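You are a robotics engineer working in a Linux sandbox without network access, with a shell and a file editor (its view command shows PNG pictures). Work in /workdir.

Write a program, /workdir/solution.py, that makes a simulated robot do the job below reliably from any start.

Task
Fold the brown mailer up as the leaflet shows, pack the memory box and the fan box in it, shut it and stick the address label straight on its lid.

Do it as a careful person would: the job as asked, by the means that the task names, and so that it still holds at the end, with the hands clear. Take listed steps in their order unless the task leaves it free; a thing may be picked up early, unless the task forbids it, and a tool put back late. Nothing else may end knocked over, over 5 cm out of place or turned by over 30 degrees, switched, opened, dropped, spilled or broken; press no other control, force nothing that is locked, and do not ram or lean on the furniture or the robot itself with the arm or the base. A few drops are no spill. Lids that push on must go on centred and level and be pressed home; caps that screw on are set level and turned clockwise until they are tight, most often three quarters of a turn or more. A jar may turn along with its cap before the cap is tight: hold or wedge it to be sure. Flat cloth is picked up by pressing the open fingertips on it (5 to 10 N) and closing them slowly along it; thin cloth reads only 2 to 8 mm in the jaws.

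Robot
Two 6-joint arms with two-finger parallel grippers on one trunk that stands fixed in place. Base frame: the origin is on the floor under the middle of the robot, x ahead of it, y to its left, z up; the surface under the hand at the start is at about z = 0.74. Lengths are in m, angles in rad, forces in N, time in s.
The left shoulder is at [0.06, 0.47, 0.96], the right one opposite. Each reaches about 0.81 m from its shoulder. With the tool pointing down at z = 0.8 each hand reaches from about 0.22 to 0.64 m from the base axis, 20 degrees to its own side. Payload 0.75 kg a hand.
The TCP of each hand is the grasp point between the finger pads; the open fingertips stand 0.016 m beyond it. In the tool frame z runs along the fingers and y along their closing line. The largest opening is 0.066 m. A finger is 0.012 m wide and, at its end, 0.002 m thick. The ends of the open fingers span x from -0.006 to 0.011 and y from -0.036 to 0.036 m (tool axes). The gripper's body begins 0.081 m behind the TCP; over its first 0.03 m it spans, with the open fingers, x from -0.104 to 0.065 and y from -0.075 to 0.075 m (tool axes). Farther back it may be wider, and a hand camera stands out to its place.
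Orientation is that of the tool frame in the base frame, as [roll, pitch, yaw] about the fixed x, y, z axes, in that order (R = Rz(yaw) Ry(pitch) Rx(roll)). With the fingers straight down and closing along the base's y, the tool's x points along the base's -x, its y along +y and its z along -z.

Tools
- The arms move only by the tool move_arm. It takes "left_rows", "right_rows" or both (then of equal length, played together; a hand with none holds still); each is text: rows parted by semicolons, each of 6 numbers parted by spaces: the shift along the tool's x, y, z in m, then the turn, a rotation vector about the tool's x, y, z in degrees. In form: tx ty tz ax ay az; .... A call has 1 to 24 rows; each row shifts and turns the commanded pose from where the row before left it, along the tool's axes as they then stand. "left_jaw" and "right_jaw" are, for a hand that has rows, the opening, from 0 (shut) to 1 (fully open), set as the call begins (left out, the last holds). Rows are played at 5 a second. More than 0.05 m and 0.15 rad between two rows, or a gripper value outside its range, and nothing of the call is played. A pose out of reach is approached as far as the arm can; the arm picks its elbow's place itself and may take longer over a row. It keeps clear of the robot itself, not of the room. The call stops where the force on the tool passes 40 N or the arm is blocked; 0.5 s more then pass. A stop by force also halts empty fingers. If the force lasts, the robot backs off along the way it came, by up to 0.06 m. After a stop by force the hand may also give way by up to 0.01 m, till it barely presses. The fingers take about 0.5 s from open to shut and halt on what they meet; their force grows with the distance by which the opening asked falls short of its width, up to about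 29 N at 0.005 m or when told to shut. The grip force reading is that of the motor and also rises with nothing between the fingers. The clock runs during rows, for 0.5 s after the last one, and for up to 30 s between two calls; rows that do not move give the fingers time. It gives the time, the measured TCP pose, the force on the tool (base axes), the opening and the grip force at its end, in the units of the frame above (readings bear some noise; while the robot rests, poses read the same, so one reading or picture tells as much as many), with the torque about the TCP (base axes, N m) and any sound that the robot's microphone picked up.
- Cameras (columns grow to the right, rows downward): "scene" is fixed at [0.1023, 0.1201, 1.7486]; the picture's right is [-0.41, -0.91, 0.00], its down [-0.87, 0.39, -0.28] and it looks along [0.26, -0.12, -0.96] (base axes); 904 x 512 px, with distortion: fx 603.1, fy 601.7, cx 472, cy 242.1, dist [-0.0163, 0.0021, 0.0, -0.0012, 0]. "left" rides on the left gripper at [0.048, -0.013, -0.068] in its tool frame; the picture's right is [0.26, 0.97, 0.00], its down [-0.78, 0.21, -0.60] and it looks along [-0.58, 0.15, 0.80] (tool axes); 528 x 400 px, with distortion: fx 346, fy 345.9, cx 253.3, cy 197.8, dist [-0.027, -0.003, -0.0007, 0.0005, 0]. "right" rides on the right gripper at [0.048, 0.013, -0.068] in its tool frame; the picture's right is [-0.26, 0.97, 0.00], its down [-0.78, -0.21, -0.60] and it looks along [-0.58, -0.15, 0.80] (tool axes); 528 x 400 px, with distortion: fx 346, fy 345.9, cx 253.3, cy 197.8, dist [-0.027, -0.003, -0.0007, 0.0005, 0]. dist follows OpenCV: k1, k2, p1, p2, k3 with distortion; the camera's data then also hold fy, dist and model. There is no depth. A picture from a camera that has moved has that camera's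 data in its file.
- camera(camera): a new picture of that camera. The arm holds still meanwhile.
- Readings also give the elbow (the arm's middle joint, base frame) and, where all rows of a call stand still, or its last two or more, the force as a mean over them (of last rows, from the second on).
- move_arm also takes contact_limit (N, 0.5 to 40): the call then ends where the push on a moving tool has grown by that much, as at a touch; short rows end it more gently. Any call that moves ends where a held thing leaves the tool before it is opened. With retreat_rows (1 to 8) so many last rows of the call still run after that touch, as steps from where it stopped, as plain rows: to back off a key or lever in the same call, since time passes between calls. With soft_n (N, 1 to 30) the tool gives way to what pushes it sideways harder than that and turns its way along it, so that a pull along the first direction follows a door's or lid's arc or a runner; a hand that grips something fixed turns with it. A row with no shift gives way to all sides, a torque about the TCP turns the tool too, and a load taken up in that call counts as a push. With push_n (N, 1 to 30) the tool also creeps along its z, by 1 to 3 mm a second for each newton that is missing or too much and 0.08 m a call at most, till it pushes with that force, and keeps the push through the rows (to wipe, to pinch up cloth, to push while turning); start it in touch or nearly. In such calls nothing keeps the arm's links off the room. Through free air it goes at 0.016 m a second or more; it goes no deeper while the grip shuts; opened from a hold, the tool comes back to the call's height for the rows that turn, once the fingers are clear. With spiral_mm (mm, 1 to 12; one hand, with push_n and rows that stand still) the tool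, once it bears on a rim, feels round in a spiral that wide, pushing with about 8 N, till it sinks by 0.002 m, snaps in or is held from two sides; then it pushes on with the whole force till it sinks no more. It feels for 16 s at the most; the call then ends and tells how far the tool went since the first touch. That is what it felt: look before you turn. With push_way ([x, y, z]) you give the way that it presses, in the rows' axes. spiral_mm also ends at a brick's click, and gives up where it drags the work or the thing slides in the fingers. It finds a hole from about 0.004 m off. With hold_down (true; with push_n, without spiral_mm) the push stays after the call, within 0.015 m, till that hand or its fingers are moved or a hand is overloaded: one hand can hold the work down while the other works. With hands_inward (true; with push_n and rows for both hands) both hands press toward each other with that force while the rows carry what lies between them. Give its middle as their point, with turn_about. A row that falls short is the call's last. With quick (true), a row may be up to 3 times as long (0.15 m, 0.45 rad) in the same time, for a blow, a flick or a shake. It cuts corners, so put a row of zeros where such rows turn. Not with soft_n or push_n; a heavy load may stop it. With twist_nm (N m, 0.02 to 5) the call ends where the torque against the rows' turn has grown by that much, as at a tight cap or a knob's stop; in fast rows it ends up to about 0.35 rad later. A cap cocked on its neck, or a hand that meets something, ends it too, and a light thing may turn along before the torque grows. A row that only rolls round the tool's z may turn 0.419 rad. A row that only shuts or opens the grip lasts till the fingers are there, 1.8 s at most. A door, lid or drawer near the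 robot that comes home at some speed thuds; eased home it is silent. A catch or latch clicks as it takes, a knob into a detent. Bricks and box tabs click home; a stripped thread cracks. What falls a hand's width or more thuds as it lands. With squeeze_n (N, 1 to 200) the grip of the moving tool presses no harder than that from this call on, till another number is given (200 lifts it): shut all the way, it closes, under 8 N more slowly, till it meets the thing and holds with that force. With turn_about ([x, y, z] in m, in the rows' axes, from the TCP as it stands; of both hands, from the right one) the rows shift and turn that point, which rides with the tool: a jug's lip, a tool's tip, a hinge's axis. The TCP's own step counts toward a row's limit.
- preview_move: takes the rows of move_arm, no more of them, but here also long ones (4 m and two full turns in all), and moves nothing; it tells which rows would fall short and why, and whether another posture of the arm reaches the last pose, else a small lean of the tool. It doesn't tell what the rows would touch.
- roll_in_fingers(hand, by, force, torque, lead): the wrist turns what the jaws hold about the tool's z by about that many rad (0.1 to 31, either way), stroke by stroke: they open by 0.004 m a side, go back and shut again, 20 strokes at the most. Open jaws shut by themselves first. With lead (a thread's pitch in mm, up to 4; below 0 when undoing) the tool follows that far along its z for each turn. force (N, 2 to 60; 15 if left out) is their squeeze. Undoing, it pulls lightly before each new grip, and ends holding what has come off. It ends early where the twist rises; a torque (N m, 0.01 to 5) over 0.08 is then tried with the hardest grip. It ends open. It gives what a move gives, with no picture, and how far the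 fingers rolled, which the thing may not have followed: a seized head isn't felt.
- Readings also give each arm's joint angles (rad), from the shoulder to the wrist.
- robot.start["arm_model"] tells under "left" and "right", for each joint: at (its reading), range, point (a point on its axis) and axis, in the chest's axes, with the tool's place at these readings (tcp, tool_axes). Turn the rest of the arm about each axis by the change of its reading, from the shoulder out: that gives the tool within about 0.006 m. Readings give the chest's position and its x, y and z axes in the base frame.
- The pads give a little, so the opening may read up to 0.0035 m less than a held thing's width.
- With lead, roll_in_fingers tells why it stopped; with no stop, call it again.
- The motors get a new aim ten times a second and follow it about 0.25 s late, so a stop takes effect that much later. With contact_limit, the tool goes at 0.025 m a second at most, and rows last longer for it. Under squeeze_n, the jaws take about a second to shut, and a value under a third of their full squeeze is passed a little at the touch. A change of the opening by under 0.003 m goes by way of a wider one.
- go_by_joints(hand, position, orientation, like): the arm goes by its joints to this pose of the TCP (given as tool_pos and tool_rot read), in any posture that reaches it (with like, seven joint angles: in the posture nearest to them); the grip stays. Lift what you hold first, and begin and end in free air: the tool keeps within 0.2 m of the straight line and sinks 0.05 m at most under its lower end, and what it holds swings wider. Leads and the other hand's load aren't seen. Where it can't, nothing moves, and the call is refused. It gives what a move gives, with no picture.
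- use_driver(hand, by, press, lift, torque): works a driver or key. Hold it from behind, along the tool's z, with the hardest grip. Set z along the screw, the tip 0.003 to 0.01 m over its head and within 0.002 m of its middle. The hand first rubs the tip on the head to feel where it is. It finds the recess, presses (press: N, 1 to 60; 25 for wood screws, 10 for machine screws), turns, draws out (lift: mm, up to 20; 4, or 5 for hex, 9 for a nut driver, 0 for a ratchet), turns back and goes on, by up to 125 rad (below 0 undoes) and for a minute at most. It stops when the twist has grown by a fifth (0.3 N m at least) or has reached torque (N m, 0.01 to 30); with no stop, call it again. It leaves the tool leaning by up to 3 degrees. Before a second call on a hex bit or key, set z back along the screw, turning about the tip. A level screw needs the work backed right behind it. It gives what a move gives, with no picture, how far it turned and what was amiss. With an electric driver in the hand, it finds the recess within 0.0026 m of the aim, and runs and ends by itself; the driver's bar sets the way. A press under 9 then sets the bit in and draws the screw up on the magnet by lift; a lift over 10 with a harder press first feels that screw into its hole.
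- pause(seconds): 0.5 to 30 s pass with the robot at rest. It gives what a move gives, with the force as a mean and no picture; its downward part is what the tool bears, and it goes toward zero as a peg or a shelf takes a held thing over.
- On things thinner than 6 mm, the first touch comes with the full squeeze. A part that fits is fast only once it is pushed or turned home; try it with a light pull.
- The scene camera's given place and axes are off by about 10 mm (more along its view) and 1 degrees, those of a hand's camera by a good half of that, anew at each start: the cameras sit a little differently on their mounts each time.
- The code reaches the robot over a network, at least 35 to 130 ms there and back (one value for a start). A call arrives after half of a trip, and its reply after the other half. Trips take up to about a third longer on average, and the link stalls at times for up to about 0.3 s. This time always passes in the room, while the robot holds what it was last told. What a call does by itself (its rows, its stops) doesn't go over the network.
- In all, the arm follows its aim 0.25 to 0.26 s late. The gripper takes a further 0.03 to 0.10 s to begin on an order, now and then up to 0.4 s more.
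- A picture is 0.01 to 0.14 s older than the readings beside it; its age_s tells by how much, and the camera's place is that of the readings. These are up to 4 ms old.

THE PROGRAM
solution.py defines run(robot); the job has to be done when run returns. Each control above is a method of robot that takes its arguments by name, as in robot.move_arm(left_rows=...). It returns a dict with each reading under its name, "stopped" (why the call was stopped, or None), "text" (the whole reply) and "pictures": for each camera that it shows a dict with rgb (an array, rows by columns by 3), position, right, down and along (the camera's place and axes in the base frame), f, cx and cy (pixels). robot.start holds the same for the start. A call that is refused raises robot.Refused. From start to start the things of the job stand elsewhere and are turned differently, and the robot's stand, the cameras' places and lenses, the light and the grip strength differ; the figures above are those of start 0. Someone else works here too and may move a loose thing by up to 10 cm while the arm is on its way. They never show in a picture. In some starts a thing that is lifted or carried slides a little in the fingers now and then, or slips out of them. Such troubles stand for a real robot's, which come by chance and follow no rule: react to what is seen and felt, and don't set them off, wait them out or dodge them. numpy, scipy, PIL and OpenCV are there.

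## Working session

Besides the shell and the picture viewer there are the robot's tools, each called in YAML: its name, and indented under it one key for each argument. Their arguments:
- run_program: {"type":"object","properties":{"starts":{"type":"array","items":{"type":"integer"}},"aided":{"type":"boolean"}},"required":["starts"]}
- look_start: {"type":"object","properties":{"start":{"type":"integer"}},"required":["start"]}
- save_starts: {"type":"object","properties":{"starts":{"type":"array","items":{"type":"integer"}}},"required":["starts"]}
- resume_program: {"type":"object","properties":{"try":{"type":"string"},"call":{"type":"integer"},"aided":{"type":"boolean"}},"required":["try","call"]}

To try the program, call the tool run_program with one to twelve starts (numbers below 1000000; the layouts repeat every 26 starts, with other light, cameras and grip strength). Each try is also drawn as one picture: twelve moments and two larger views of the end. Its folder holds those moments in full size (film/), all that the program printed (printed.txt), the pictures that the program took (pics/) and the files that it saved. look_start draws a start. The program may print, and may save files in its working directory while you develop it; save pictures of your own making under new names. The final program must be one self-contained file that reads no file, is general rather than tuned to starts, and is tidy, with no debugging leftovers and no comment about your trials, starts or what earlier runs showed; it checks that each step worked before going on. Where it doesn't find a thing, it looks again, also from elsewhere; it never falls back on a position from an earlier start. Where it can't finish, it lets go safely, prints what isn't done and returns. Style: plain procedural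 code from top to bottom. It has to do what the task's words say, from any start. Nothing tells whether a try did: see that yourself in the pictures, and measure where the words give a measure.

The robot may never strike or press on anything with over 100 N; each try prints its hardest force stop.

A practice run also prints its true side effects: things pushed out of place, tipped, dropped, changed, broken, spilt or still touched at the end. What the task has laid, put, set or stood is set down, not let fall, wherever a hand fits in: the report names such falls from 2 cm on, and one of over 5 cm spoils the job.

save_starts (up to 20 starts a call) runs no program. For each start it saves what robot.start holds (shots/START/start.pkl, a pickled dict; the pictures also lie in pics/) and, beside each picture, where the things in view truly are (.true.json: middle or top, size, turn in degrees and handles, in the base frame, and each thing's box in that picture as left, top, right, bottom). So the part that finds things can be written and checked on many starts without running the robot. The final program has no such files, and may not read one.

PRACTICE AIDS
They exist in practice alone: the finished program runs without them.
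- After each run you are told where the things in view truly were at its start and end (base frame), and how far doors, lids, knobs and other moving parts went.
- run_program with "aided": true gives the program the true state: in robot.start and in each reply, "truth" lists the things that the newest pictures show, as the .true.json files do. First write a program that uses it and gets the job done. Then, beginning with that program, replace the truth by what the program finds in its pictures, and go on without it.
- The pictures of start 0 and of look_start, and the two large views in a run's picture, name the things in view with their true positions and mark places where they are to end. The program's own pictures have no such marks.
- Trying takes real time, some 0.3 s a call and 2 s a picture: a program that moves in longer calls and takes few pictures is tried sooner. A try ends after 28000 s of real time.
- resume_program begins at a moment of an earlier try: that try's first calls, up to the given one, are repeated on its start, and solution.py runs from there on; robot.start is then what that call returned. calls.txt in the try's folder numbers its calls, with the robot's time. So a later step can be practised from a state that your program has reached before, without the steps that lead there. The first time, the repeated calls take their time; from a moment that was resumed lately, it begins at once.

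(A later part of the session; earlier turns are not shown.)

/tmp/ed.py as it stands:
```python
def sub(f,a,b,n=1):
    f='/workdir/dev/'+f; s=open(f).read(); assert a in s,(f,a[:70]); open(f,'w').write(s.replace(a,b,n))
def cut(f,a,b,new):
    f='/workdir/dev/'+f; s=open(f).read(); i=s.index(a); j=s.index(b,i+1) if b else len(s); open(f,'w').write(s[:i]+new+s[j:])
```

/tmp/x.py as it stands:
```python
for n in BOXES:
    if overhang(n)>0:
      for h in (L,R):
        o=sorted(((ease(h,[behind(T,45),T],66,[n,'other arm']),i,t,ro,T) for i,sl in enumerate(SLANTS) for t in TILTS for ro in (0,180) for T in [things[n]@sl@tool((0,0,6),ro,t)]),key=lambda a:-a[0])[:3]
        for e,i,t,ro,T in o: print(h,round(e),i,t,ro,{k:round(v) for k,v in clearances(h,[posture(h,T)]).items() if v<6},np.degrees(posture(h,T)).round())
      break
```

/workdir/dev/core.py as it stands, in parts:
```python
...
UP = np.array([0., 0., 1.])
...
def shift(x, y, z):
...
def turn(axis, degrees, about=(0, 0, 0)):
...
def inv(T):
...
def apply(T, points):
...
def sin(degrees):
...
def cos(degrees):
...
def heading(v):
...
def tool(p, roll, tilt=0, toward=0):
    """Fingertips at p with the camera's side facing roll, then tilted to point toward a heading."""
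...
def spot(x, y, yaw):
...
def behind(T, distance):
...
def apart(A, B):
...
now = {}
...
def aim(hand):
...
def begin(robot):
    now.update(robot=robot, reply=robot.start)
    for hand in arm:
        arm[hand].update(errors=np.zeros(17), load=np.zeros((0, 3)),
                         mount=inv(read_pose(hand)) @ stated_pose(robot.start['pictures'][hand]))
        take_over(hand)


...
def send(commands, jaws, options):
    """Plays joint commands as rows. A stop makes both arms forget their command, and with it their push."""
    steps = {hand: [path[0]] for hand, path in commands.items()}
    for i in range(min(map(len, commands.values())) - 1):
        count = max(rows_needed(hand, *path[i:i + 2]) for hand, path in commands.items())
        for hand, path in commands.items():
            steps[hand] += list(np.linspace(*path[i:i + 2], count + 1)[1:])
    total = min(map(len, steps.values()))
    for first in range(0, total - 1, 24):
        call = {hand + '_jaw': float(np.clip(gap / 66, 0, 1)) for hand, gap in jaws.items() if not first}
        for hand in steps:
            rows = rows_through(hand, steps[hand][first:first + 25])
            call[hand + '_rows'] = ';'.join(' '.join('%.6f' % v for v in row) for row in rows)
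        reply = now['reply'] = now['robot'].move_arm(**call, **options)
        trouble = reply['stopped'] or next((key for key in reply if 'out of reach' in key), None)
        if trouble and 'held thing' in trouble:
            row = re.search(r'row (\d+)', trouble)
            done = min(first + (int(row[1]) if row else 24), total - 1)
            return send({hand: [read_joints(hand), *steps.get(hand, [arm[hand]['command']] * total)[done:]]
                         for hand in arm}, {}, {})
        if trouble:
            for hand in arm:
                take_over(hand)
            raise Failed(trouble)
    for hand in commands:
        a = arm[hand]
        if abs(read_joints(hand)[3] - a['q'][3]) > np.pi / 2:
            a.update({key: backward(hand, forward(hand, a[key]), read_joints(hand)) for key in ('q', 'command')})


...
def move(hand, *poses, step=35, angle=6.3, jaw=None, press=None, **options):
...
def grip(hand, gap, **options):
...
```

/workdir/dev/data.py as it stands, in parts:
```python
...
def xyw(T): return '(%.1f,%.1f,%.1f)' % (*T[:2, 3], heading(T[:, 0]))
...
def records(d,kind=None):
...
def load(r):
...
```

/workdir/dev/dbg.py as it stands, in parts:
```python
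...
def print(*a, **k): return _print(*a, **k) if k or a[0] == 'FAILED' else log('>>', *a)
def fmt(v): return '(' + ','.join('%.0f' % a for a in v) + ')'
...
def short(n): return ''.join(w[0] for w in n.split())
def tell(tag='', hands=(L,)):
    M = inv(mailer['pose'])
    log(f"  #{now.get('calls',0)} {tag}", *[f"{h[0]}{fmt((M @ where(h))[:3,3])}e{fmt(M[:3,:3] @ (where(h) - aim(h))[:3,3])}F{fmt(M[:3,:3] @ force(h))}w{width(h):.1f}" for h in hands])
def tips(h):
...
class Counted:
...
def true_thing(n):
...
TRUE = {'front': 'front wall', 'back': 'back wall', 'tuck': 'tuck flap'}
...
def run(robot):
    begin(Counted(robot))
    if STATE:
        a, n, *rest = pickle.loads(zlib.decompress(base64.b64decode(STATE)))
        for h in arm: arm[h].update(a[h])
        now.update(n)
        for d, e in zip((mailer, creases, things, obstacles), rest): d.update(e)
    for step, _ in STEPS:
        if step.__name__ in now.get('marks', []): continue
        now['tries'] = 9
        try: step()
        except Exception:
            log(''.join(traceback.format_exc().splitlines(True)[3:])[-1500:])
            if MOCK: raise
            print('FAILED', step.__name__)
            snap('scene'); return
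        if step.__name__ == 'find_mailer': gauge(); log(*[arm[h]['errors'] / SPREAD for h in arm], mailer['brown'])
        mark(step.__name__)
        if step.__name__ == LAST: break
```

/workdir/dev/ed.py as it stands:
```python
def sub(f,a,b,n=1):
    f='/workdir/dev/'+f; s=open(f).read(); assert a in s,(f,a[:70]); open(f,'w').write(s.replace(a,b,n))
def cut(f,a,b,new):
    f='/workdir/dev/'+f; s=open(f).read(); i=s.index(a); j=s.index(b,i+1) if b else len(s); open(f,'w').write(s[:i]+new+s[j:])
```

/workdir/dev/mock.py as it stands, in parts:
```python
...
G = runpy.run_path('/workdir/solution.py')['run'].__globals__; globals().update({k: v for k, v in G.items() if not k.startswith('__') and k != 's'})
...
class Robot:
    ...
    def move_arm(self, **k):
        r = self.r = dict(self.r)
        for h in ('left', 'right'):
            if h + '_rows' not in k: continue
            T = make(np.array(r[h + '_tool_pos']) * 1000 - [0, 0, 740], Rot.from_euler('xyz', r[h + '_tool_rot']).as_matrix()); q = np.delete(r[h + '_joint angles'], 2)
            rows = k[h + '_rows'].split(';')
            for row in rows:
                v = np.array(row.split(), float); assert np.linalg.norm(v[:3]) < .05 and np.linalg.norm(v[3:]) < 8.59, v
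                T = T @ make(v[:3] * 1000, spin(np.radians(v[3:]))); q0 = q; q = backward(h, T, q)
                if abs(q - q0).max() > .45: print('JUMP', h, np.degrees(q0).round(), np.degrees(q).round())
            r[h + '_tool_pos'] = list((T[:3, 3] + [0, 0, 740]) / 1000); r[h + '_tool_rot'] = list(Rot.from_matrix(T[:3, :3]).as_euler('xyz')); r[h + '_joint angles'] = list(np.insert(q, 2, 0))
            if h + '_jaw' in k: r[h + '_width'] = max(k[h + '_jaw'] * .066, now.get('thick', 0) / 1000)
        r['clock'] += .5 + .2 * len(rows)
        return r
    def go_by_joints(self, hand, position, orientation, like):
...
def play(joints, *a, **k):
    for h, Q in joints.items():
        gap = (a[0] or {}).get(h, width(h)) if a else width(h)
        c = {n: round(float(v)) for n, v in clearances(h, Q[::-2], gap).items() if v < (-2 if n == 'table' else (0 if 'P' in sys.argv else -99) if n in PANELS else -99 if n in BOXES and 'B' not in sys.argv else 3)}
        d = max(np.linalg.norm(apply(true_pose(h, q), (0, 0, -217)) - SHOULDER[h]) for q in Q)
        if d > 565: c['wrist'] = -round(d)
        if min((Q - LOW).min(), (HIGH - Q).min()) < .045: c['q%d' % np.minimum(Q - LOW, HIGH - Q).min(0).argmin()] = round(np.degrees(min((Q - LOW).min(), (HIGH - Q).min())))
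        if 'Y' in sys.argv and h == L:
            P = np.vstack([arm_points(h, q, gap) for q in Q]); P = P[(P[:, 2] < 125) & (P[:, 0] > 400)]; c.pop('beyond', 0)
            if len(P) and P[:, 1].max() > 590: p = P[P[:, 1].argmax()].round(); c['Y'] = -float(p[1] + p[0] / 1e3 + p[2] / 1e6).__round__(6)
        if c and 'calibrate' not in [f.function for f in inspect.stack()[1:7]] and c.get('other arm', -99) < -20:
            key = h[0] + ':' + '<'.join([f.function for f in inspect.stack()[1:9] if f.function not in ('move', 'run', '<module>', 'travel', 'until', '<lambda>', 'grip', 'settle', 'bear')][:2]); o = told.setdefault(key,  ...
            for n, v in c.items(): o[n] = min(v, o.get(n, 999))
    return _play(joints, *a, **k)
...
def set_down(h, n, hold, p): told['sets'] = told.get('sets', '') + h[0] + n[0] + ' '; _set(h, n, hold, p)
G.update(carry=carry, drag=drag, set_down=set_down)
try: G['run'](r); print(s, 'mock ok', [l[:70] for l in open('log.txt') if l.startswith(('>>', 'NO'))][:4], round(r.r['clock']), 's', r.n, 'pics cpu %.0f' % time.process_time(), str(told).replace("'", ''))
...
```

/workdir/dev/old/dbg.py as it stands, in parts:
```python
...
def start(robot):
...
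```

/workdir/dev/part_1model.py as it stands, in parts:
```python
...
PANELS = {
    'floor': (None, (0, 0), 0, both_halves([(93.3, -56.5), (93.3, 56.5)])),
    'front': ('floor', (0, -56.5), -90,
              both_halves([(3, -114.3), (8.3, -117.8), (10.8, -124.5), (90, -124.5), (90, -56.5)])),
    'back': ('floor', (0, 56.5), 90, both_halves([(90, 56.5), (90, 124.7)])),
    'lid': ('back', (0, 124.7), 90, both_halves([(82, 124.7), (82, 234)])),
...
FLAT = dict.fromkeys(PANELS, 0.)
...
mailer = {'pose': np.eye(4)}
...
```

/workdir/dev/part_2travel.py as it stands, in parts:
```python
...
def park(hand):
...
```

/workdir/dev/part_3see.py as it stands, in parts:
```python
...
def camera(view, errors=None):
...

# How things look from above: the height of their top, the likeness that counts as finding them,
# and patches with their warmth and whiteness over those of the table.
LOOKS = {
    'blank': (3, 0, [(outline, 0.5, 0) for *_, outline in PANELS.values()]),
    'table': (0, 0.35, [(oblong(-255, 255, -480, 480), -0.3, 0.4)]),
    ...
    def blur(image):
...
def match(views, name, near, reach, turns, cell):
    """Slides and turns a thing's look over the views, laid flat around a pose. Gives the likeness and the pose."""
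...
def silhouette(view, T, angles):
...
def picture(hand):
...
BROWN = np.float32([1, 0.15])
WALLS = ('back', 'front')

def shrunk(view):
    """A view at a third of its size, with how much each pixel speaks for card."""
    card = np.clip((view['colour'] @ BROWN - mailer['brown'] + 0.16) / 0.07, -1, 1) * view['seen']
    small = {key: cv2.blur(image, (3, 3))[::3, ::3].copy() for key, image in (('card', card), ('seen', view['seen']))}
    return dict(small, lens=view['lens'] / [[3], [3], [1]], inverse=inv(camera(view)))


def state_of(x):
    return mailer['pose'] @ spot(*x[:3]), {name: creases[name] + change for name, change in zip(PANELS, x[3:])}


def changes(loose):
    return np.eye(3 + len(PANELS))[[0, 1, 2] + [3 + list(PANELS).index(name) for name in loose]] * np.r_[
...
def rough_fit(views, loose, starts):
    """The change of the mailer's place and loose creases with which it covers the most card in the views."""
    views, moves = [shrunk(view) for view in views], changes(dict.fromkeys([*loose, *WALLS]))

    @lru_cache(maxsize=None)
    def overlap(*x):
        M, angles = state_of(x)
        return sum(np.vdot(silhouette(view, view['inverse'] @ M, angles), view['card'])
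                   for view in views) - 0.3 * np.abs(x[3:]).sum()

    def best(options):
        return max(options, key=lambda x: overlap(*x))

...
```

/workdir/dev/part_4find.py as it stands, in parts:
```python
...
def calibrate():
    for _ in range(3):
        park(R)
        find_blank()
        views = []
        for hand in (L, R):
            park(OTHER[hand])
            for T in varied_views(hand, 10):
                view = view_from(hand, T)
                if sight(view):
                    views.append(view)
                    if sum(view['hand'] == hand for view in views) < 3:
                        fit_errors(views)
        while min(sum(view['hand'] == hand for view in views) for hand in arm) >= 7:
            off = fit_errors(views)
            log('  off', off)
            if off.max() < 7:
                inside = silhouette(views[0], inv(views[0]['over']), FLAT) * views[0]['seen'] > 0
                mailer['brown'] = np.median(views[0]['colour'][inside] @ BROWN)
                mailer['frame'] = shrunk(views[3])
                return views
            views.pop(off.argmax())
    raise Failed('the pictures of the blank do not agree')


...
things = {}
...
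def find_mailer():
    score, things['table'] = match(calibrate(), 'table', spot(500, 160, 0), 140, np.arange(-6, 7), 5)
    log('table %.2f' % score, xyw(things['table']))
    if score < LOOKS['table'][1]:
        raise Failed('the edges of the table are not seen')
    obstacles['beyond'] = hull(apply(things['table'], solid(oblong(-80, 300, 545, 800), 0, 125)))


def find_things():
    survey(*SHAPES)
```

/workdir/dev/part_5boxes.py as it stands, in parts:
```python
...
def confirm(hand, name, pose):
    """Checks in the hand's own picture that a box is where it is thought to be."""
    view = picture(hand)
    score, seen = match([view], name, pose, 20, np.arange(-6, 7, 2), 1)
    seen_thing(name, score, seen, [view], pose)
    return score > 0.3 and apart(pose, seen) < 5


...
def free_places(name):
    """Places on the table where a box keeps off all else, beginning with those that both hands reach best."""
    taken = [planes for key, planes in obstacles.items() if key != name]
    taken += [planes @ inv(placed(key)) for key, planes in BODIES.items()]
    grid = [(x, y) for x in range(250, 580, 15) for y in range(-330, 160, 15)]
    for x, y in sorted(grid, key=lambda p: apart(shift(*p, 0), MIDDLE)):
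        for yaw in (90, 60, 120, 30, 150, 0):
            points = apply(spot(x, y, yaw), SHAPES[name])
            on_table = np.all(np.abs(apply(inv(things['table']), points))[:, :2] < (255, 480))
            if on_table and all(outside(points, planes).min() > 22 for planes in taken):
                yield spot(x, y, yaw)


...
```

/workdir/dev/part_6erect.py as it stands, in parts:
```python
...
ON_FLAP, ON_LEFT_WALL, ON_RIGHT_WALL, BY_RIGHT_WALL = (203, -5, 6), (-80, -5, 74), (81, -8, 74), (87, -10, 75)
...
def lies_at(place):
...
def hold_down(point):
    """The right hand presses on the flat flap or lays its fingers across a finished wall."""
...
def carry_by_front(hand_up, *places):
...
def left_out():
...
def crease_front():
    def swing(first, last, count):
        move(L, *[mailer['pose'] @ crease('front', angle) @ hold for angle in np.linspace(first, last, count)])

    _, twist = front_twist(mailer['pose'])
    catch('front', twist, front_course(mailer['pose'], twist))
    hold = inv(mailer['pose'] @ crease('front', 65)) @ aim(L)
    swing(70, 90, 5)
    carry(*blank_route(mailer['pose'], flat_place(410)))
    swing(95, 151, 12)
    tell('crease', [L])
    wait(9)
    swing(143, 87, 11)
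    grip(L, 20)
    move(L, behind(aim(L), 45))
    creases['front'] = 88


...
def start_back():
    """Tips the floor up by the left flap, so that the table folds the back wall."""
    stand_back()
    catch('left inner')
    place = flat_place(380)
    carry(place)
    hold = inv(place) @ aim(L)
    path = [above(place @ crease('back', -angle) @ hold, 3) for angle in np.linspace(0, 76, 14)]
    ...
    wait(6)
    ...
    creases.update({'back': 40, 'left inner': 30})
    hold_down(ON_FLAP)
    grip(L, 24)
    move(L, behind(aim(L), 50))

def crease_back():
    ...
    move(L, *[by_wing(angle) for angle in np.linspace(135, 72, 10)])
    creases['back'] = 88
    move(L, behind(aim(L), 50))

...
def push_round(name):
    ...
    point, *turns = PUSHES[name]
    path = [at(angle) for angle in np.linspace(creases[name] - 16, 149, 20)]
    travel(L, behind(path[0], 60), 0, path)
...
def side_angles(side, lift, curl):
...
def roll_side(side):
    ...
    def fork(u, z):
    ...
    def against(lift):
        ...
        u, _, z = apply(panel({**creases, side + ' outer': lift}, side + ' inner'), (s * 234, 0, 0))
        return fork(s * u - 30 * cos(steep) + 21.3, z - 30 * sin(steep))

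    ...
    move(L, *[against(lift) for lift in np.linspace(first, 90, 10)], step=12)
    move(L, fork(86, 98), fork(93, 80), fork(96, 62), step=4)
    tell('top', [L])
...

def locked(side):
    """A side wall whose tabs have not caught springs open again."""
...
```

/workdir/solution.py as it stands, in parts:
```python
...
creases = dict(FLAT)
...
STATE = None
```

View /tmp/a.png

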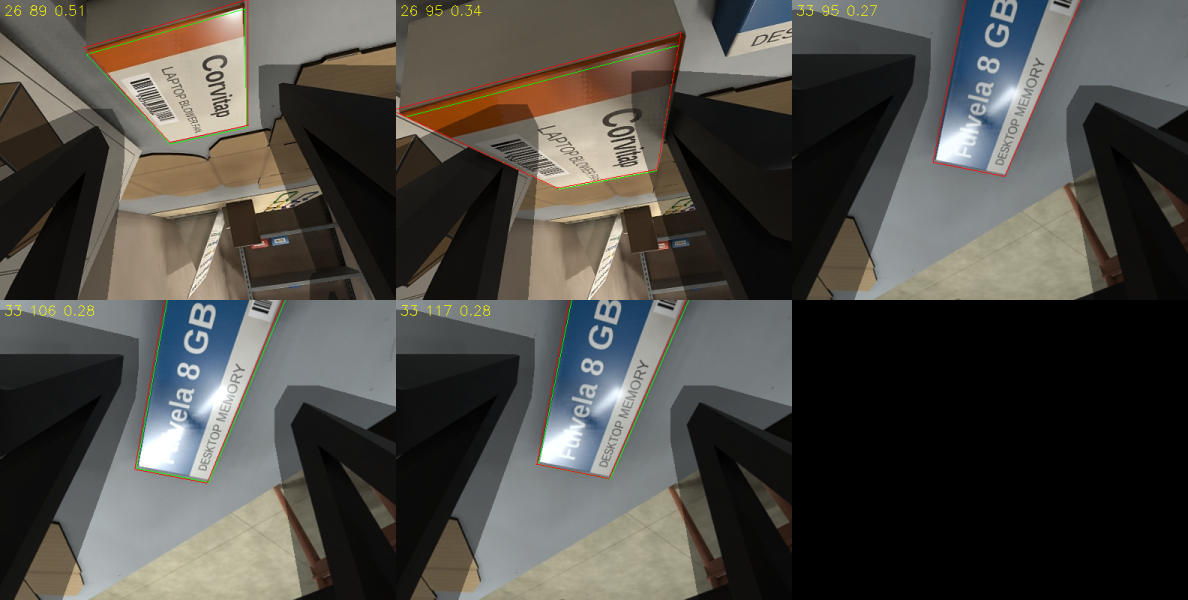

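```bash
cd /workdir/dev; python3 - <<'E'
from ed import *
f='part_3see.py'
cut(f,'def shrunk(view):','def state_of','''def shrunk(view):
    """A view at a third of its size, with how much each pixel speaks for card. Brown beyond the table counts little."""
    card = np.clip((view['colour'] @ BROWN - mailer['brown'] + 0.16) / 0.07, -1, 1) * view['seen']
    card, seen = (cv2.blur(image, (3, 3))[::3, ::3].copy() for image in (card, view['seen']))
    lens, C = view['lens'] / [[3], [3], [1]], inv(things['table']) @ camera(view)
    rays = np.dstack([*np.indices(card.shape)[::-1], np.ones_like(card)]) @ (C[:3, :3] @ np.linalg.inv(lens)).T
    hits = C[:2, 3] + C[2, 3] * rays[..., :2] / np.maximum(-rays[..., 2:], 0.01)
    card[(card > 0) & np.any(np.abs(hits) > TABLE_HALF, axis=2)] *= 0.15
    return {'card': card, 'seen': seen, 'lens': lens, 'inverse': inv(camera(view))}


''')
sub(f,"LOOKS = {","TABLE_HALF = (255, 480)\nLOOKS = {")
s=open(f).read(); s=s.replace('''# How things look from above: the height of their top, the likeness that counts as finding them,
# and patches with their warmth and whiteness over those of the table.
TABLE_HALF = (255, 480)
''','''TABLE_HALF = (255, 480)

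# How things look from above: the height of their top, the likeness that counts as finding them,
# and patches with their warmth and whiteness over those of the table.
'''); open(f,'w').write(s)
sub(f,"- 0.3 * np.abs(x[3:]).sum()","- reluctance @ np.abs(x[3:])")
sub(f,"changes(dict.fromkeys([*loose, *WALLS]))\n","changes(dict.fromkeys([*loose, *WALLS]))\n    reluctance = np.array([0.3 if name in loose else 4 for name in PANELS])\n")
sub('part_5boxes.py',"< (255, 480))","< TABLE_HALF)")
f='part_4find.py'
sub(f,'''                inside = silhouette(views[0], inv(views[0]['over']), FLAT) * views[0]['seen'] > 0
                mailer['brown'] = np.median(views[0]['colour'][inside] @ BROWN)
                mailer['frame'] = shrunk(views[3])
''','')
sub(f,'''    score, things['table'] = match(calibrate(), 'table',''','''    views = calibrate()
    score, things['table'] = match(views, 'table',''')
sub(f,'''545, 800), 0, 125)))
''','''545, 800), 0, 125)))
    inside = silhouette(views[0], inv(views[0]['over']), FLAT) * views[0]['seen'] > 0
    mailer['brown'] = np.median(views[0]['colour'][inside] @ BROWN)
    mailer['frame'] = shrunk(views[3])
''')
f='part_5boxes.py'
sub(f,"np.arange(-6, 7, 2), 1)","np.arange(-6, 7, 2), 2)")
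sub(f,"pose, 20, np","pose, 30, np")
sub(f,"return score > 0.3 and apart(pose, seen) < 5","return score > 0.18 and np.all(np.abs(apply(inv(pose), seen[:3, 3]))[:2] < (9, 5))")
E
cd ..; python3 dev/tt.py '054_start26' 054_start43; python3 - <<'E'
import sys; sys.path.insert(0,'dev')
from data import *
for d in ('054_start26','054_start33'):
    for r in list(filter(lambda r:r['near'] is not None,records('runs/'+d,'thing')))[:5]:
        v=load(r); o=[]
        for N in (r['near'],r['near']@shift(0,70,0),r['near']@spot(20,0,40)):
            s,P=match(v,r['name'],N,30,np.arange(-6,7,2),2); o+=['%.2f'%s,xyw(inv(N)@P)]
        print(*o)
E
```

```text
054_start26 223 0.86 (0.2,2.0,0.1) f=80>67/80 lbe=87>89/84 BAD
054_start26 366 0.89 (-0.6,0.7,0.1) lo=50>54/nan li=65>72/58 BAD
29 looks 2 bad; rms [0.7 0.8 0.2]
0.59 (-2.0,0.0,-2.0) 0.13 (10.0,-26.0,-6.0) 0.17 (-18.0,14.0,-6.0)
0.34 (-2.0,-0.0,-0.0) 0.06 (-26.0,-30.0,6.0) 0.11 (-20.0,8.0,-6.0)
0.30 (-2.0,-0.0,0.0) 0.05 (-10.0,-24.0,-4.0) 0.04 (2.0,20.0,6.0)
0.29 (-2.0,-0.0,0.0) 0.04 (-24.0,-22.0,-6.0) 0.06 (-22.0,8.0,-6.0)
0.28 (-2.0,0.0,-2.0) 0.05 (-22.0,-22.0,-6.0) 0.04 (-22.0,8.0,-6.0)
0.27 (-4.0,0.0,0.0) 0.04 (30.0,-24.0,2.0) 0.04 (-28.0,12.0,-6.0)
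0.29 (-4.0,-0.0,-2.0) 0.04 (30.0,-22.0,6.0) 0.05 (-24.0,10.0,-6.0)
```

```bash
cd /workdir/dev; python3 - <<'E'
from ed import *
sub('part_5boxes.py','score > 0.18','score > 0.13')
f='part_6erect.py'
cut(f,"    move(L, fork(86, 98), fork(93, 80)","def locked",'''    move(L, fork(107, 90), fork(104, 78), fork(99, 62), step=3)
    tell('top', [L])
    move(L, fork(77, 54), fork(77, 21), step=4)
    tell('forked', [L])
    now['clicks'] = 0
    move(L, fork(90, 23), step=3, jaw=0)
    for u, squeeze in ((90, 12), (92, 20), (88, 9)):
        grip(L, 0, squeeze_n=200)
        tell('pinched', [L])
        grip(L, 0, squeeze_n=squeeze)
        move(L, fork(u, 13), step=2, press=-14 * UP)
        tell('drawn', [L])
        if now['clicks'] >= 2:
            break
        move(L, aim(L), fork(90, 24), step=4, jaw=12, press=0 * UP)
    move(L, aim(L), aim(L), jaw=45, squeeze_n=200, press=0 * UP)
    move(L, behind(aim(L), 85))
    creases.update(side_angles(side, 90, 180) if now['clicks'] else side_angles(side, 50, 100))


''')
sub(f,"    creases['front'] = 88\n","    creases.update({'front': 86, 'left front ear': -7, 'right front ear': -7})\n")
sub(f,"    creases['back'] = 88\n","    creases.update({'back': 88, 'left back ear': -18, 'right back ear': -18})\n")
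sub(f,"np.linspace(creases[name] - 16, 149, 20)","np.linspace(creases[name] - 14, 149, 20)")
sub('core.py',"        trouble = reply['stopped'] or","        now['clicks'] += str(reply.get('heard')).count('click')\n        trouble = reply['stopped'] or")
sub('core.py',"now.update(robot=robot, reply=robot.start)","now.update(robot=robot, reply=robot.start, clicks=0)")
f='dbg.py'
sub(f,''':.1f}" for h in hands])''',''':.1f}" for h in hands], *news())
def news():
    out = []; told = now.setdefault('told', {})
    if 'T' not in now: return out
    D = inv(mailer['pose']) @ true_thing('brown mailer'); t = now['T']['brown mailer']
    if np.hypot(*D[:2, 3]) > 2.5 or abs(heading(D[:, 0])) > 1.5 or t['tilt'] > 1: out.append('M' + fmt((*D[:2, 3], heading(D[:, 0]))) + 't%d' % t['tilt'])
    for n in PANELS:
        t = now['T'].get('brown mailer ' + TRUE.get(n, n))
        if t and abs(t['now'] - told.get(n, 0)) > 3: told[n] = t['now']; out.append('%s=%.0f' % (short(n), t['now']))
    return out''')
sub(f,"a, n, *rest = pickle.loads(zlib.decompress(base64.b64decode(STATE)))","a, n, *rest = min((pickle.loads(zlib.decompress(base64.b64decode(s))) for s in STATE), key=lambda s: abs(s[1]['clock'] - robot.start['clock']))")
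sub(f,"    if STATE:\n","    if STATE and robot.start['clock'] > 5:\n")
E
cat > b <<'E'
#!/bin/bash
# b <last step|-> [rundir:mark ...]: builds solution.py for practice
cd /workdir; cat dev/core.py dev/part_*.py dev/dbg.py > solution.py; [ -f dev/extra.py ] && cat dev/extra.py >> solution.py; echo "LAST = '$1'" >> solution.py; shift
python3 - "$@" >> solution.py <<'P'
import sys,glob,base64,zlib,pickle,os
print('STATE = []')
for a in sys.argv[1:]:
    d,m=a.split(':'); f=sorted(glob.glob(f'runs/{d}/state_{m}.pkl'),key=len)[0]; b=open(f,'rb').read(); print('STATE.append(',base64.b64encode(zlib.compress(b)),')')
    ck=pickle.loads(b)[1]['clock']; rows=[l.split() for l in open(os.path.dirname(f)+'/calls.txt')]; rows=[r for r in rows if r[0].isdigit()]
    print(f,'clock',ck,min([r for r in rows if 'pause' in r[2]],key=lambda r:abs(float(r[1])-ck))[:3],file=sys.stderr)
P
python3 -c "import ast;ast.parse(open('solution.py').read())"; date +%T
E
./b - 054_start26:fold_left_ears 054_start43:fold_left_ears; ./m "0 7 17 25" F
```

```text
22:37:31
0 KeyError('table') {} se=tp('brown mailer'), brown=1.2); mailer['frame'] = shrunk(picture(L)); park(R); park(L)
                                                                         ~~~~~~^^^^^^^^^^^^
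  File "/workdir/solution.py", line 827, in shrunk
    lens, C = view['lens'] / [[3], [3], [1]], inv(things['table']) @ camera(view)
                                                  ~~~~~~^^^^^^^^^
KeyError: 'table'


7 KeyError('table') {} se=tp('brown mailer'), brown=1.2); mailer['frame'] = shrunk(picture(L)); park(R); park(L)
                                                                         ~~~~~~^^^^^^^^^^^^
  File "/workdir/solution.py", line 827, in shrunk
    lens, C = view['lens'] / [[3], [3], [1]], inv(things['table']) @ camera(view)
                                                  ~~~~~~^^^^^^^^^
KeyError: 'table'


25 KeyError('table') {} se=tp('brown mailer'), brown=1.2); mailer['frame'] = shrunk(picture(L)); park(R); park(L)
                                                                         ~~~~~~^^^^^^^^^^^^
  File "/workdir/solution.py", line 827, in shrunk
    lens, C = view['lens'] / [[3], [3], [1]], inv(things['table']) @ camera(view)
                                                  ~~~~~~^^^^^^^^^
KeyError: 'table'


17 KeyError('table') {} se=tp('brown mailer'), brown=1.2); mailer['frame'] = shrunk(picture(L)); park(R); park(L)
                                                                         ~~~~~~^^^^^^^^^^^^
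  File "/workdir/solution.py", line 827, in shrunk
    lens, C = view['lens'] / [[3], [3], [1]], inv(things['table']) @ camera(view)
                                                  ~~~~~~^^^^^^^^^
KeyError: 'table'

Traceback (most recent call last):
  File "<stdin>", line 6, in <module>
ValueError: min() iterable argument is empty
```

```bash
cd /workdir/dev; sed -n '224,229p' ../runs/054_start43/calls.txt | cut -c1-100; python3 - <<'E'
from ed import *
sub('mock.py',"brown=1.2); mailer['frame'] = shrunk(picture(L)); park(R); park(L)","brown=1.2); park(R); park(L); v = picture(L); return [dict(v, over=tool((0, 0, 400), 0))] * 4")
sub('b',"if 'pause' in r[2]","if 'pause' in ' '.join(r)")
sub('dbg.py',"        for d, e in zip((mailer, creases, things, obstacles), rest): d.update(e)\n","        for d, e in zip((mailer, creases, things, obstacles), rest): d.update(e)\n        if 'warmth' in mailer: mailer['brown'] = np.float32(mailer['warmth'] + .15 * (4.3 if mailer.pop('warmth') > .5 else 4.7)); creases.update({k: 0. for k in creases if abs(creases[k]) < 6})\n")
E
./b - 054_start26:fold_left_ears 054_start43:fold_left_ears; ./m all F | cut -c1-200
```

```text
224 480.8 s camera
225 482.2 s pause
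226 488.3 s move_arm
227 492.0 s move_arm
228 494.8 s move_arm
229 495.9 s move_arm
22:39:21
1 Failed('it did not work in several tries') {SWEPT fold_front: {leaflet: 5}, drag: 96, l:nudge_walls<fold_left_side: {wrist: -579}} []
0 Failed('it did not work in several tries') {r:take_box<bring_box: {wrist: -571}, r:bring_box<shift_box: {wrist: -571}, sets: rf , drag: 67, l:push_round<fold_left_ears: {wrist: -569}} []
3 Failed('it did not work in several tries') {drag: 67, l:push_round<fold_left_ears: {wrist: -569}} []
2 Failed('it did not work in several tries') {SWEPT crease_front: {memory box: 0}, SWEPT start_back: {memory box: 0}, l:push_round<fold_left_ears: {wrist: -572}, SWEPT carry_by_front: {memory box: 8}}
5 Failed('it did not work in several tries') {drag: 128, l:nudge_walls<fold_left_side: {wrist: -579}} []
4 Failed('it did not work in several tries') {sets: rf rm , SWEPT fold_front: {leaflet: 8}, drag: 192, l:push_round<fold_left_ears: {wrist: -572}} []
6 Failed('it did not work in several tries') {sets: rm , r:set_down<set_down: {wrist: -566}, r:park<make_room: {wrist: -566}, drag: 26, l:nudge_walls<fold_left_side: {wrist: -579}} []
7 Failed('it did not work in several tries') {sets: lm , l:push_round<fold_left_ears: {wrist: -572}} []
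8 Failed('it did not work in several tries') {sets: lm , l:push_round<fold_left_ears: {wrist: -569}} []
9 Failed('it did not work in several tries') {sets: lf , drag: 42, l:push_round<fold_left_ears: {wrist: -572}} []
10 Failed('it did not work in several tries') {sets: rm rf , r:take_box<bring_box: {wrist: -569}, r:bring_box<shift_box: {wrist: -568}, drag: 23, l:push_round<fold_left_ears: {wrist: -572}} []
11 Failed('it did not work in several tries') {sets: lm , drag: 44, l:push_round<fold_left_ears: {wrist: -572}} []
12 Failed('it did not work in several tries') {drag: 143, l:push_round<fold_left_ears: {wrist: -569}} []
13 Failed('it did not work in several tries') {drag: 103, l:push_round<fold_left_ears: {wrist: -572}} []
14 Failed('it did not work in several tries') {SWEPT fold_front: {leaflet: 5}, drag: 110, l:nudge_walls<fold_left_side: {wrist: -579}} []
15 Failed('it did not work in several tries') {r:take_box<bring_box: {wrist: -566}, r:bring_box<shift_box: {wrist: -566}, sets: rm , drag: 71, l:push_round<fold_left_ears: {wrist: -569}} []
16 Failed('it did not work in several tries') {sets: lm rf , l:push_round<fold_left_ears: {wrist: -572}} []
17 Failed('it did not work in several tries') {l:push_round<fold_left_ears: {wrist: -569}} []
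18 Failed('it did not work in several tries') {sets: rm , drag: 31, l:push_round<fold_left_ears: {wrist: -569}} []
19 Failed('it did not work in several tries') {l:push_round<fold_left_ears: {wrist: -572}} []
20 Failed('it did not work in several tries') {drag: 90, l:nudge_walls<fold_left_side: {wrist: -579}} []
21 Failed('it did not work in several tries') {sets: lm , drag: 78, l:push_round<fold_left_ears: {wrist: -572}} []
23 Failed('it did not work in several tries') {drag: 43, l:push_round<fold_left_ears: {wrist: -572}} []
22 Failed('it did not work in several tries') {sets: rm , drag: 9, l:push_round<fold_left_ears: {wrist: -569}} []
24 Failed('it did not work in several tries') {sets: rm , l:push_round<fold_left_ears: {wrist: -572}} []
25 Failed('it did not work in several tries') {drag: 30, l:nudge_walls<fold_left_side: {wrist: -579}} []runs/054_start26/state_fold_left_ears.pkl clock 540.9 ['256', '540.9', 's']
runs/054_start43/state_fold_left_ears.pkl clock 482.2 ['225', '482.2', 's']
```

```bash
cd /workdir/dev; python3 - <<'E'
from ed import *
sub('mock.py',"        r['clock'] += .5 + .2 * len(rows)\n","        r['clock'] += .5 + .2 * len(rows); r['heard'] = 'click, click' if k.get('squeeze_n') == 12 else None\n")
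sub('mock.py',"if d > 565","if d > 580")
E
./m all F | grep -v "ok\|^[0-9]*  [0-9]*/" | cut -c1-200; ./m "0 17" F
```

```text
17  733/ 10 {sets: lm rf lf }
0  808/ 12 {sets: rf rm lm rf lf , drag: 67}
```

resume_program:
  try: "054_start43"
  call: 225
  aided: true

```text
start 43: the program crashed; ended at 482 s after 0 calls; force stops 0; side effects: mailer right inner is still touched; picture: runs/055_start43/film.png
truly, at the start (base frame, m): brown mailer middle [0.418, 0.257, 0.741], turned -78.0 degrees; memory box middle [0.375, -0.023, 0.748], turned -9.0 degrees; brown mailer inside top [0.422, 0.258, 0.743], turned -78.0 degrees; fan box middle [0.352, -0.138, 0.751], turned 154.0 degrees; address label middle [0.38, -0.269, 0.815], turned -83.0 degrees; brown mailer right front ear middle [0.354, 0.126, 0.741], turned to -0.0 degrees (shut 90.0, open 0.0); brown mailer front wall middle [0.33, 0.238, 0.741], turned to 0.0 degrees (shut 90.0, open 0.0); brown mailer right outer wall middle [0.444, 0.132, 0.741], turned to -0.0 degrees (shut 90.0, open 0.0); brown mailer right wall top middle [0.452, 0.095, 0.741], turned to 0.0 degrees (shut 90.0, open 0.0); brown mailer right inner wall middle [0.459, 0.059, 0.741], turned to 0.0 degrees (shut 90.0, open 0.0); brown mailer left front ear middle [0.308, 0.351, 0.741], turned to -0.0 degrees (shut 90.0, open 0.0); label feeder middle [0.405, -0.266, 0.777], turned -83.0 degrees; brown mailer right back ear middle [0.529, 0.162, 0.741], turned to 0.0 degrees (shut 90.0, open 0.0); brown mailer back wall middle [0.507, 0.275, 0.741], turned to -0.0 degrees (shut 90.0, open 0.0); brown mailer left outer wall middle [0.392, 0.382, 0.741], turned to -0.0 degrees (shut 90.0, open 0.0); brown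 mailer left wall top middle [0.385, 0.418, 0.741], turned to 0.0 degrees (shut 90.0, open 0.0)
truly, at the end (base frame, m): brown mailer middle [0.407, 0.288, 0.742], turned -117.0 degrees; memory box middle [0.375, -0.023, 0.748], turned -9.0 degrees; brown mailer inside top [0.41, 0.286, 0.743], turned -117.0 degrees; fan box middle [0.352, -0.138, 0.751], turned 154.0 degrees; address label middle [0.38, -0.269, 0.815], turned -83.0 degrees; brown mailer right inner wall middle [0.315, 0.108, 0.741], turned to 0.2 degrees (shut 90.0, open 0.0); brown mailer right wall top middle [0.332, 0.141, 0.741], turned to -0.2 degrees (shut 90.0, open 0.0); brown mailer right outer wall middle [0.349, 0.174, 0.741], turned to -0.0 degrees (shut 90.0, open 0.0); brown mailer right front ear middle [0.296, 0.215, 0.773], turned to -7.6 degrees (shut 90.0, open 0.0); brown mailer right back ear middle [0.418, 0.154, 0.772], turned to -17.4 degrees (shut 90.0, open 0.0); brown mailer right lid wing middle [0.43, 0.156, 0.862], turned to 0.5 degrees (shut 90.0, open 0.0); brown mailer front wall middle [0.351, 0.316, 0.775], turned to 80.1 degrees (shut 90.0, open 0.0); brown mailer back wall middle [0.463, 0.259, 0.775], turned to 78.3 degrees (shut 90.0, open 0.0); brown mailer tuck flap middle [0.493, 0.244, 0.946], turned to 0.1 degrees (shut 90.0, open 0.0); brown mailer lid middle [0.479, 0.251, 0.862], turned to 0.5 degrees (shut 90.0, open 0.0); brown mailer left front ear middle [0.416, 0.388, 0.778], turned to 81.8 degrees (shut 90.0, open 0.0)
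truly, parts that move: brown mailer right front ear turns from 90 (shut) to 0 (open) degrees: -0 at the start, -20.1 to -0 on the way, -7.6 at the end; brown mailer front wall turns from 90 (shut) to 0 (open) degrees: 0 at the start, 0 to 145.4 on the way, 80.1 at the end; brown mailer right outer wall turns from 90 (shut) to 0 (open) degrees: -0 at the start, -0.8 to 1.6 on the way, -0 at the end; brown mailer right wall top turns from 90 (shut) to 0 (open) degrees: 0 at the start, -0.4 to 0 on the way, -0.2 at the end; brown mailer right inner wall turns from 90 (shut) to 0 (open) degrees: 0 at the start, 0 to 0.7 on the way, 0.2 at the end; brown mailer left front ear turns from 90 (shut) to 0 (open) degrees: -0 at the start, -20.1 to 139.1 on the way, 81.8 at the end; brown mailer right back ear turns from 90 (shut) to 0 (open) degrees: 0 at the start, -36.3 to 0.5 on the way, -17.4 at the end; brown mailer back wall turns from 90 (shut) to 0 (open) degrees: -0 at the start, -0 to 150.2 on the way, 78.3 at the end
Traceback (most recent call last):
  File "solution.py", line 2074, in run
    begin(Counted(robot))
    ~~~~~^^^^^^^^^^^^^^^^
  File "solution.py", line 268, in begin
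    mount=inv(read_pose(hand)) @ stated_pose(robot.start['pictures'][hand]))
                                             ~~~~~~~~~~~~~~~~~~~~~~~^^^^^^
KeyError: 'left'
```

```bash
cd /workdir/dev; python3 - <<'E'
from ed import *
sub('dbg.py',"    begin(Counted(robot))\n    if STATE and robot.start['clock'] > 5:\n","    if robot.start['clock'] < 5: begin(Counted(robot))\n    else:\n        now.update(robot=Counted(robot), clicks=0)\n")
E
./b - 054_start26:fold_left_ears 054_start43:fold_left_ears
```

```text
22:52:24runs/054_start26/state_fold_left_ears.pkl clock 540.9 ['256', '540.9', 's']
runs/054_start43/state_fold_left_ears.pkl clock 482.2 ['225', '482.2', 's']
```

resume_program:
  try: "054_start43"
  call: 225
  aided: true

```text
start 43: the program ran to its end; ended at 772 s after 128 calls; force stops 3, the hardest at 47 N; side effects: mailer right inner is still touched; picture: runs/056_start43/film.png
truly, at the start (base frame, m): brown mailer middle [0.418, 0.257, 0.741], turned -78.0 degrees; memory box middle [0.375, -0.023, 0.748], turned -9.0 degrees; brown mailer inside top [0.422, 0.258, 0.743], turned -78.0 degrees; fan box middle [0.352, -0.138, 0.751], turned 154.0 degrees; address label middle [0.38, -0.269, 0.815], turned -83.0 degrees; brown mailer right front ear middle [0.354, 0.126, 0.741], turned to -0.0 degrees (shut 90.0, open 0.0); brown mailer front wall middle [0.33, 0.238, 0.741], turned to 0.0 degrees (shut 90.0, open 0.0); brown mailer right outer wall middle [0.444, 0.132, 0.741], turned to -0.0 degrees (shut 90.0, open 0.0); brown mailer right wall top middle [0.452, 0.095, 0.741], turned to 0.0 degrees (shut 90.0, open 0.0); brown mailer right inner wall middle [0.459, 0.059, 0.741], turned to 0.0 degrees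 (shut 90.0, open 0.0); brown mailer left front ear middle [0.308, 0.351, 0.741], turned to -0.0 degrees (shut 90.0, open 0.0); label feeder middle [0.405, -0.266, 0.777], turned -83.0 degrees; brown mailer right back ear middle [0.529, 0.162, 0.741], turned to 0.0 degrees (shut 90.0, open 0.0); brown mailer back wall middle [0.507, 0.275, 0.741], turned to -0.0 degrees (shut 90.0, open 0.0); brown mailer left outer wall middle [0.392, 0.382, 0.741], turned to -0.0 degrees (shut 90.0, open 0.0); brown mailer left wall top middle [0.385, 0.418, 0.741], turned to 0.0 degrees (shut 90.0, open 0.0)
truly, at the end (base frame, m): brown mailer middle [0.391, 0.259, 0.742], turned -115.0 degrees; memory box middle [0.375, -0.023, 0.748], turned -9.0 degrees; brown mailer inside top [0.394, 0.258, 0.743], turned -115.0 degrees; fan box middle [0.352, -0.138, 0.751], turned 154.0 degrees; address label middle [0.38, -0.269, 0.815], turned -83.0 degrees; brown mailer right inner wall middle [0.304, 0.077, 0.741], turned to 0.4 degrees (shut 90.0, open 0.0); brown mailer right wall top middle [0.32, 0.111, 0.741], turned to -0.3 degrees (shut 90.0, open 0.0); brown mailer right outer wall middle [0.336, 0.144, 0.742], turned to -0.0 degrees (shut 90.0, open 0.0); brown mailer right front ear middle [0.284, 0.183, 0.774], turned to -7.4 degrees (shut 90.0, open 0.0); brown mailer right back ear middle [0.401, 0.128, 0.774], turned to -17.1 degrees (shut 90.0, open 0.0); brown mailer right lid wing middle [0.401, 0.136, 0.864], turned to 0.4 degrees (shut 90.0, open 0.0); brown mailer tuck flap middle [0.45, 0.231, 0.949], turned to 0.0 degrees (shut 90.0, open 0.0); brown mailer left lid wing middle [0.493, 0.33, 0.864], turned to 1.0 degrees (shut 90.0, open 0.0); brown mailer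 left inner wall middle [0.443, 0.37, 0.831], turned to 40.2 degrees (shut 90.0, open 0.0); brown mailer front wall middle [0.336, 0.285, 0.775], turned to 84.0 degrees (shut 90.0, open 0.0); brown mailer back wall middle [0.443, 0.234, 0.776], turned to 87.0 degrees (shut 90.0, open 0.0)
truly, parts that move: brown mailer right front ear turns from 90 (shut) to 0 (open) degrees: -0 at the start, -7.6 to -0 on the way, -7.4 at the end; brown mailer front wall turns from 90 (shut) to 0 (open) degrees: 0 at the start, 0 to 92.5 on the way, 84 at the end; brown mailer right outer wall turns from 90 (shut) to 0 (open) degrees: -0 at the start, -0 to 0.5 on the way, -0 at the end; brown mailer right wall top turns from 90 (shut) to 0 (open) degrees: 0 at the start, -0.4 to 0 on the way, -0.3 at the end; brown mailer right inner wall turns from 90 (shut) to 0 (open) degrees: 0 at the start, 0 to 0.4 on the way, 0.4 at the end; brown mailer left front ear turns from 90 (shut) to 0 (open) degrees: -0 at the start, -0 to 123.3 on the way, 82.1 at the end; brown mailer right back ear turns from 90 (shut) to 0 (open) degrees: 0 at the start, -17.4 to 0 on the way, -17.1 at the end; brown mailer back wall turns from 90 (shut) to 0 (open) degrees: -0 at the start, -0 to 89.7 on the way, 87 at the end
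FAILED fold_left_side
```

```bash
cd /workdir; cut -c1-150 runs/056_start43/log.txt | head -34
```

```text
  #236 caught l(-195,-13,43)e(-4,2,3)F(-6,6,-4)w1.9 f=86 b=90 lfe=82 lbe=85 lt=7 li=46 rfe=-8 rbe=-17
  #238 swung l(-69,-14,112)e(-5,1,4)F(-2,-5,5)w1.9 lfe=88 lbe=89 lo=84 li=40
#248 look 0.95 0.4s moved (-0.1,-0.9,0.3) err (-0.3,0.8,0.2) tilt 0 f=81/84 lfe=92/82 lo=44 li=33 
  #252 top l(-113,5,78)e(-14,5,16)F(-6,-7,29)w37.1 lo=90 li=30
  !! 253 {'stopped': 'stopped in row 7 (left hand): the force on the tool passed its limit at 47 N (the readings are from after the '}
>> Trying again: stopped in row 7 (left hand): the force on the tool passed its limit at 47 N (the readings are from after the stop); the commanded po
#262 look 0.89 0.4s moved (6.4,-2.0,0.8) err (-0.1,0.2,-0.0) tilt 0 lfe=92/82 lo=47 li=35 
  #263 held r(200,-10,4)e(1,0,0)F(-7,0,10)w66.0 f=82 lfe=82 lo=50 lt=1
  #266 top l(-111,5,78)e(-12,5,16)F(-5,-9,31)w37.4 lfe=93 lbe=98 lo=91 lt=5
  !! 267 {'stopped': 'stopped in row 6 (left hand): the force on the tool passed its limit at 47 N (the readings are from after the '}
>> Trying again: stopped in row 6 (left hand): the force on the tool passed its limit at 47 N (the readings are from after the stop); the commanded po
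#276 look 0.88 0.5s moved (8.2,-2.0,0.6) err (0.5,-0.0,-0.4) tilt 0 lo=49 li=33 
  #277 held r(195,-9,4)e(2,0,-0)F(-1,-0,13)w66.0 b=86 lfe=82 lbe=93 lo=50 lt=1
  #280 top l(-111,5,77)e(-12,5,15)F(-5,-8,31)w37.0 lfe=98 lbe=106 lo=92
  !! 281 {'stopped': 'stopped in row 6 (left hand): the force on the tool passed its limit at 45 N (the readings are from after the '}
>> Trying again: stopped in row 6 (left hand): the force on the tool passed its limit at 45 N (the readings are from after the stop); the commanded po
#290 look 0.87 0.4s moved (18.4,-0.5,0.8) err (-0.3,0.4,0.5) tilt 0 lfe=92/82 lo=50 li=33 
  #295 held r(206,-5,4)e(3,-0,-2)F(1,-0,16)w66.1 lfe=82 lbe=85 lo=51
  #299 top l(-96,5,66)e(3,5,4)F(1,2,7)w38.3 lfe=90 lbe=90 lo=90 lt=55 li=80
NOT ALLOWED left [425.8 337.9  56.7] [ 21.3  16.6 121.9  -2.6  30.  173.6]
>> Trying again: the left arm does not reach
#307 look 0.85 0.5s moved (-0.6,-1.0,0.1) err (1.3,-0.6,0.6) tilt 0 lo=54 li=60 
NOT ALLOWED left [425.  338.7  95.4] [ 21.3  11.  120.5  -2.9  37.1 174. ]
>> Trying again: the left arm does not reach
#316 look 0.83 0.4s moved (-0.4,1.1,-0.2) err (-0.0,0.0,0.3) tilt 0 lo=54 li=61/38 BAD
  #320 top l(-95,5,74)e(4,5,12)F(2,-9,26)w38.1 lfe=97 lbe=85 lo=64 lt=39 li=74
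NOT ALLOWED left [425.4 335.2  55.3] [ 21.7  16.9 121.8  -2.6  29.8 173.5]
>> Trying again: the left arm does not reach
#328 look 0.88 0.4s moved (-0.3,1.3,0.1) err (0.1,0.4,0.1) tilt 0 f=85/83 lo=55 li=59/39 BAD
  #332 top l(-97,4,73)e(2,4,11)F(0,-6,26)w38.2 lfe=93
NOT ALLOWED left [426.4 335.2  55.3] [ 21.6  17.  121.6  -2.6  29.9 173.5]
>> Trying again: the left arm does not reach
#341 look 0.89 0.4s moved (0.1,1.8,-0.0) err (-0.4,0.4,-0.0) tilt 0 lfe=92/83 lo=55 li=61/40 BAD
  #344 top l(-97,5,73)e(2,5,11)F(0,-9,26)w38.0 f=86 lfe=90 lbe=96
```

```bash
cd /workdir/dev; python3 - <<'E'
from ed import *
f='part_6erect.py'
sub(f,"fork(s * u - 30 * cos(steep) + 21.3, z - 30 * sin(steep))","fork(s * u - 53 * cos(steep) + 21.3, z - 53 * sin(steep))")
sub(f,"    move(L, fork(107, 90), fork(104, 78), fork(99, 62), step=3)\n","    move(L, fork(103, 86), step=2, press=-2.5 * s * mailer['pose'][:3, 0])\n    tell('upright', [L])\n    move(L, fork(99, 62), step=3, press=0 * UP)\n")
sub('mock.py',"< .045:","< float(os.environ.get('QM', 2.6)) / 57.3:")
sub('mock.py',"G.update(carry=carry","if 'DY' in os.environ: _lo = left_out; G['left_out'] = lambda: _lo() @ turn(UP, float(os.environ['DY']))\nG.update(carry=carry")
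E
./b fold_left_side; for d in 0 4 8 -4 -8; do echo $d; DY=$d QM=9 ./m "17 1" F P; done 2>&1 | sed 's/.*carry_by_front//' | cut -c1-330
```

```text
22:59:14
0
17  279/ 4 {l:swing<crease_front: {q1: 6}}
1  290/ 5 {SWEPT fold_front: {leaflet: 5}, drag: 96, l:swing<crease_front: {q1: 5}, l:nudge_walls<fold_left_side: {q4: 7}, l:roll_side<fold_left_side: {q5: 9}}
4
17  279/ 4 {l:swing<crease_front: {q1: 6}, l:roll_side<fold_left_side: {q5: 4}}
1  289/ 4 {SWEPT fold_front: {leaflet: 5}, drag: 96, l:swing<crease_front: {q1: 5}, l:roll_side<fold_left_side: {q5: 3}}
8
17 Failed('it did not work in several tries') {l:swing<crease_front: {q1: 6}, l:roll_side<fold_left_side: {q5: -2}, l:back_off<attempt: {q5: 2}} ['NOT ALLOWED left [439.6 369.7  56.7] [ 14.2  16.6 121.2   2.   30.2 173.5]', '>> Trying again: the left arm does not reach']
1 Failed('it did not work in several tries') {SWEPT fold_front: {leaflet: 5}, drag: 96, l:swing<crease_front: {q1: 5}, l:catch<raise_left_side: {beyond: 0}, l:roll_side<fold_left_side: {q5: -3}, l:back_off<attempt: {q5: 1}} ['NOT ALLOWED left [446.8 336.8  58. ] [ 18.4  18.6 117.4   1.9  32.  173.6]', '>> Trying again: the left 
-4
17  280/ 4 {l:swing<crease_front: {q1: 6}, l:nudge_walls<fold_left_side: {q4: 6}}
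1  295/ 4 {SWEPT fold_front: {leaflet: 5}, drag: 96, l:swing<crease_front: {q1: 5}, l:nudge_walls<fold_left_side: {wrist: -592, q4: 2}}
-8
17  284/ 4 {l:swing<crease_front: {q1: 6}, l:nudge_walls<fold_left_side: {wrist: -589, q4: 1}}
1 Failed('it did not work in several tries') {SWEPT fold_front: {leaflet: 5}, drag: 96, l:swing<crease_front: {q1: 5}, r:hold_down<fold_left_ears: {platform: -3}, l:back_off<attempt: {q4: -4, wrist: -593}} ['NOWAY the left hand finds no free way [ -10.   31.  103.   46.   65. -141.] [   6.   60.', '>> Trying again: the left hand
```

```bash
cd /workdir/dev; python3 - <<'E'
from ed import *
f='part_6erect.py'
sub(f,'''            hold_down(ON_FLAP)
            if creases['left outer'] > 35:''','''            if not lies_at(left_out()):
                carry_by_front(1, left_out())
                continue
            hold_down(ON_FLAP)
            if creases['left outer'] > 35:''')
sub('dbg.py',"now['tries'] = 9","now['tries'] = {'fold_left_side': 3, 'fold_right_side': 4}.get(step.__name__, 8)")
E
./b - 054_start26:fold_left_ears 054_start43:fold_left_ears; ./m "0 17" F
```

```text
22:59:48
17  733/ 10 {sets: lm rf lf }
0  809/ 12 {sets: rf rm lm rf lf , drag: 67}runs/054_start26/state_fold_left_ears.pkl clock 540.9 ['256', '540.9', 's']
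runs/054_start43/state_fold_left_ears.pkl clock 482.2 ['225', '482.2', 's']
```

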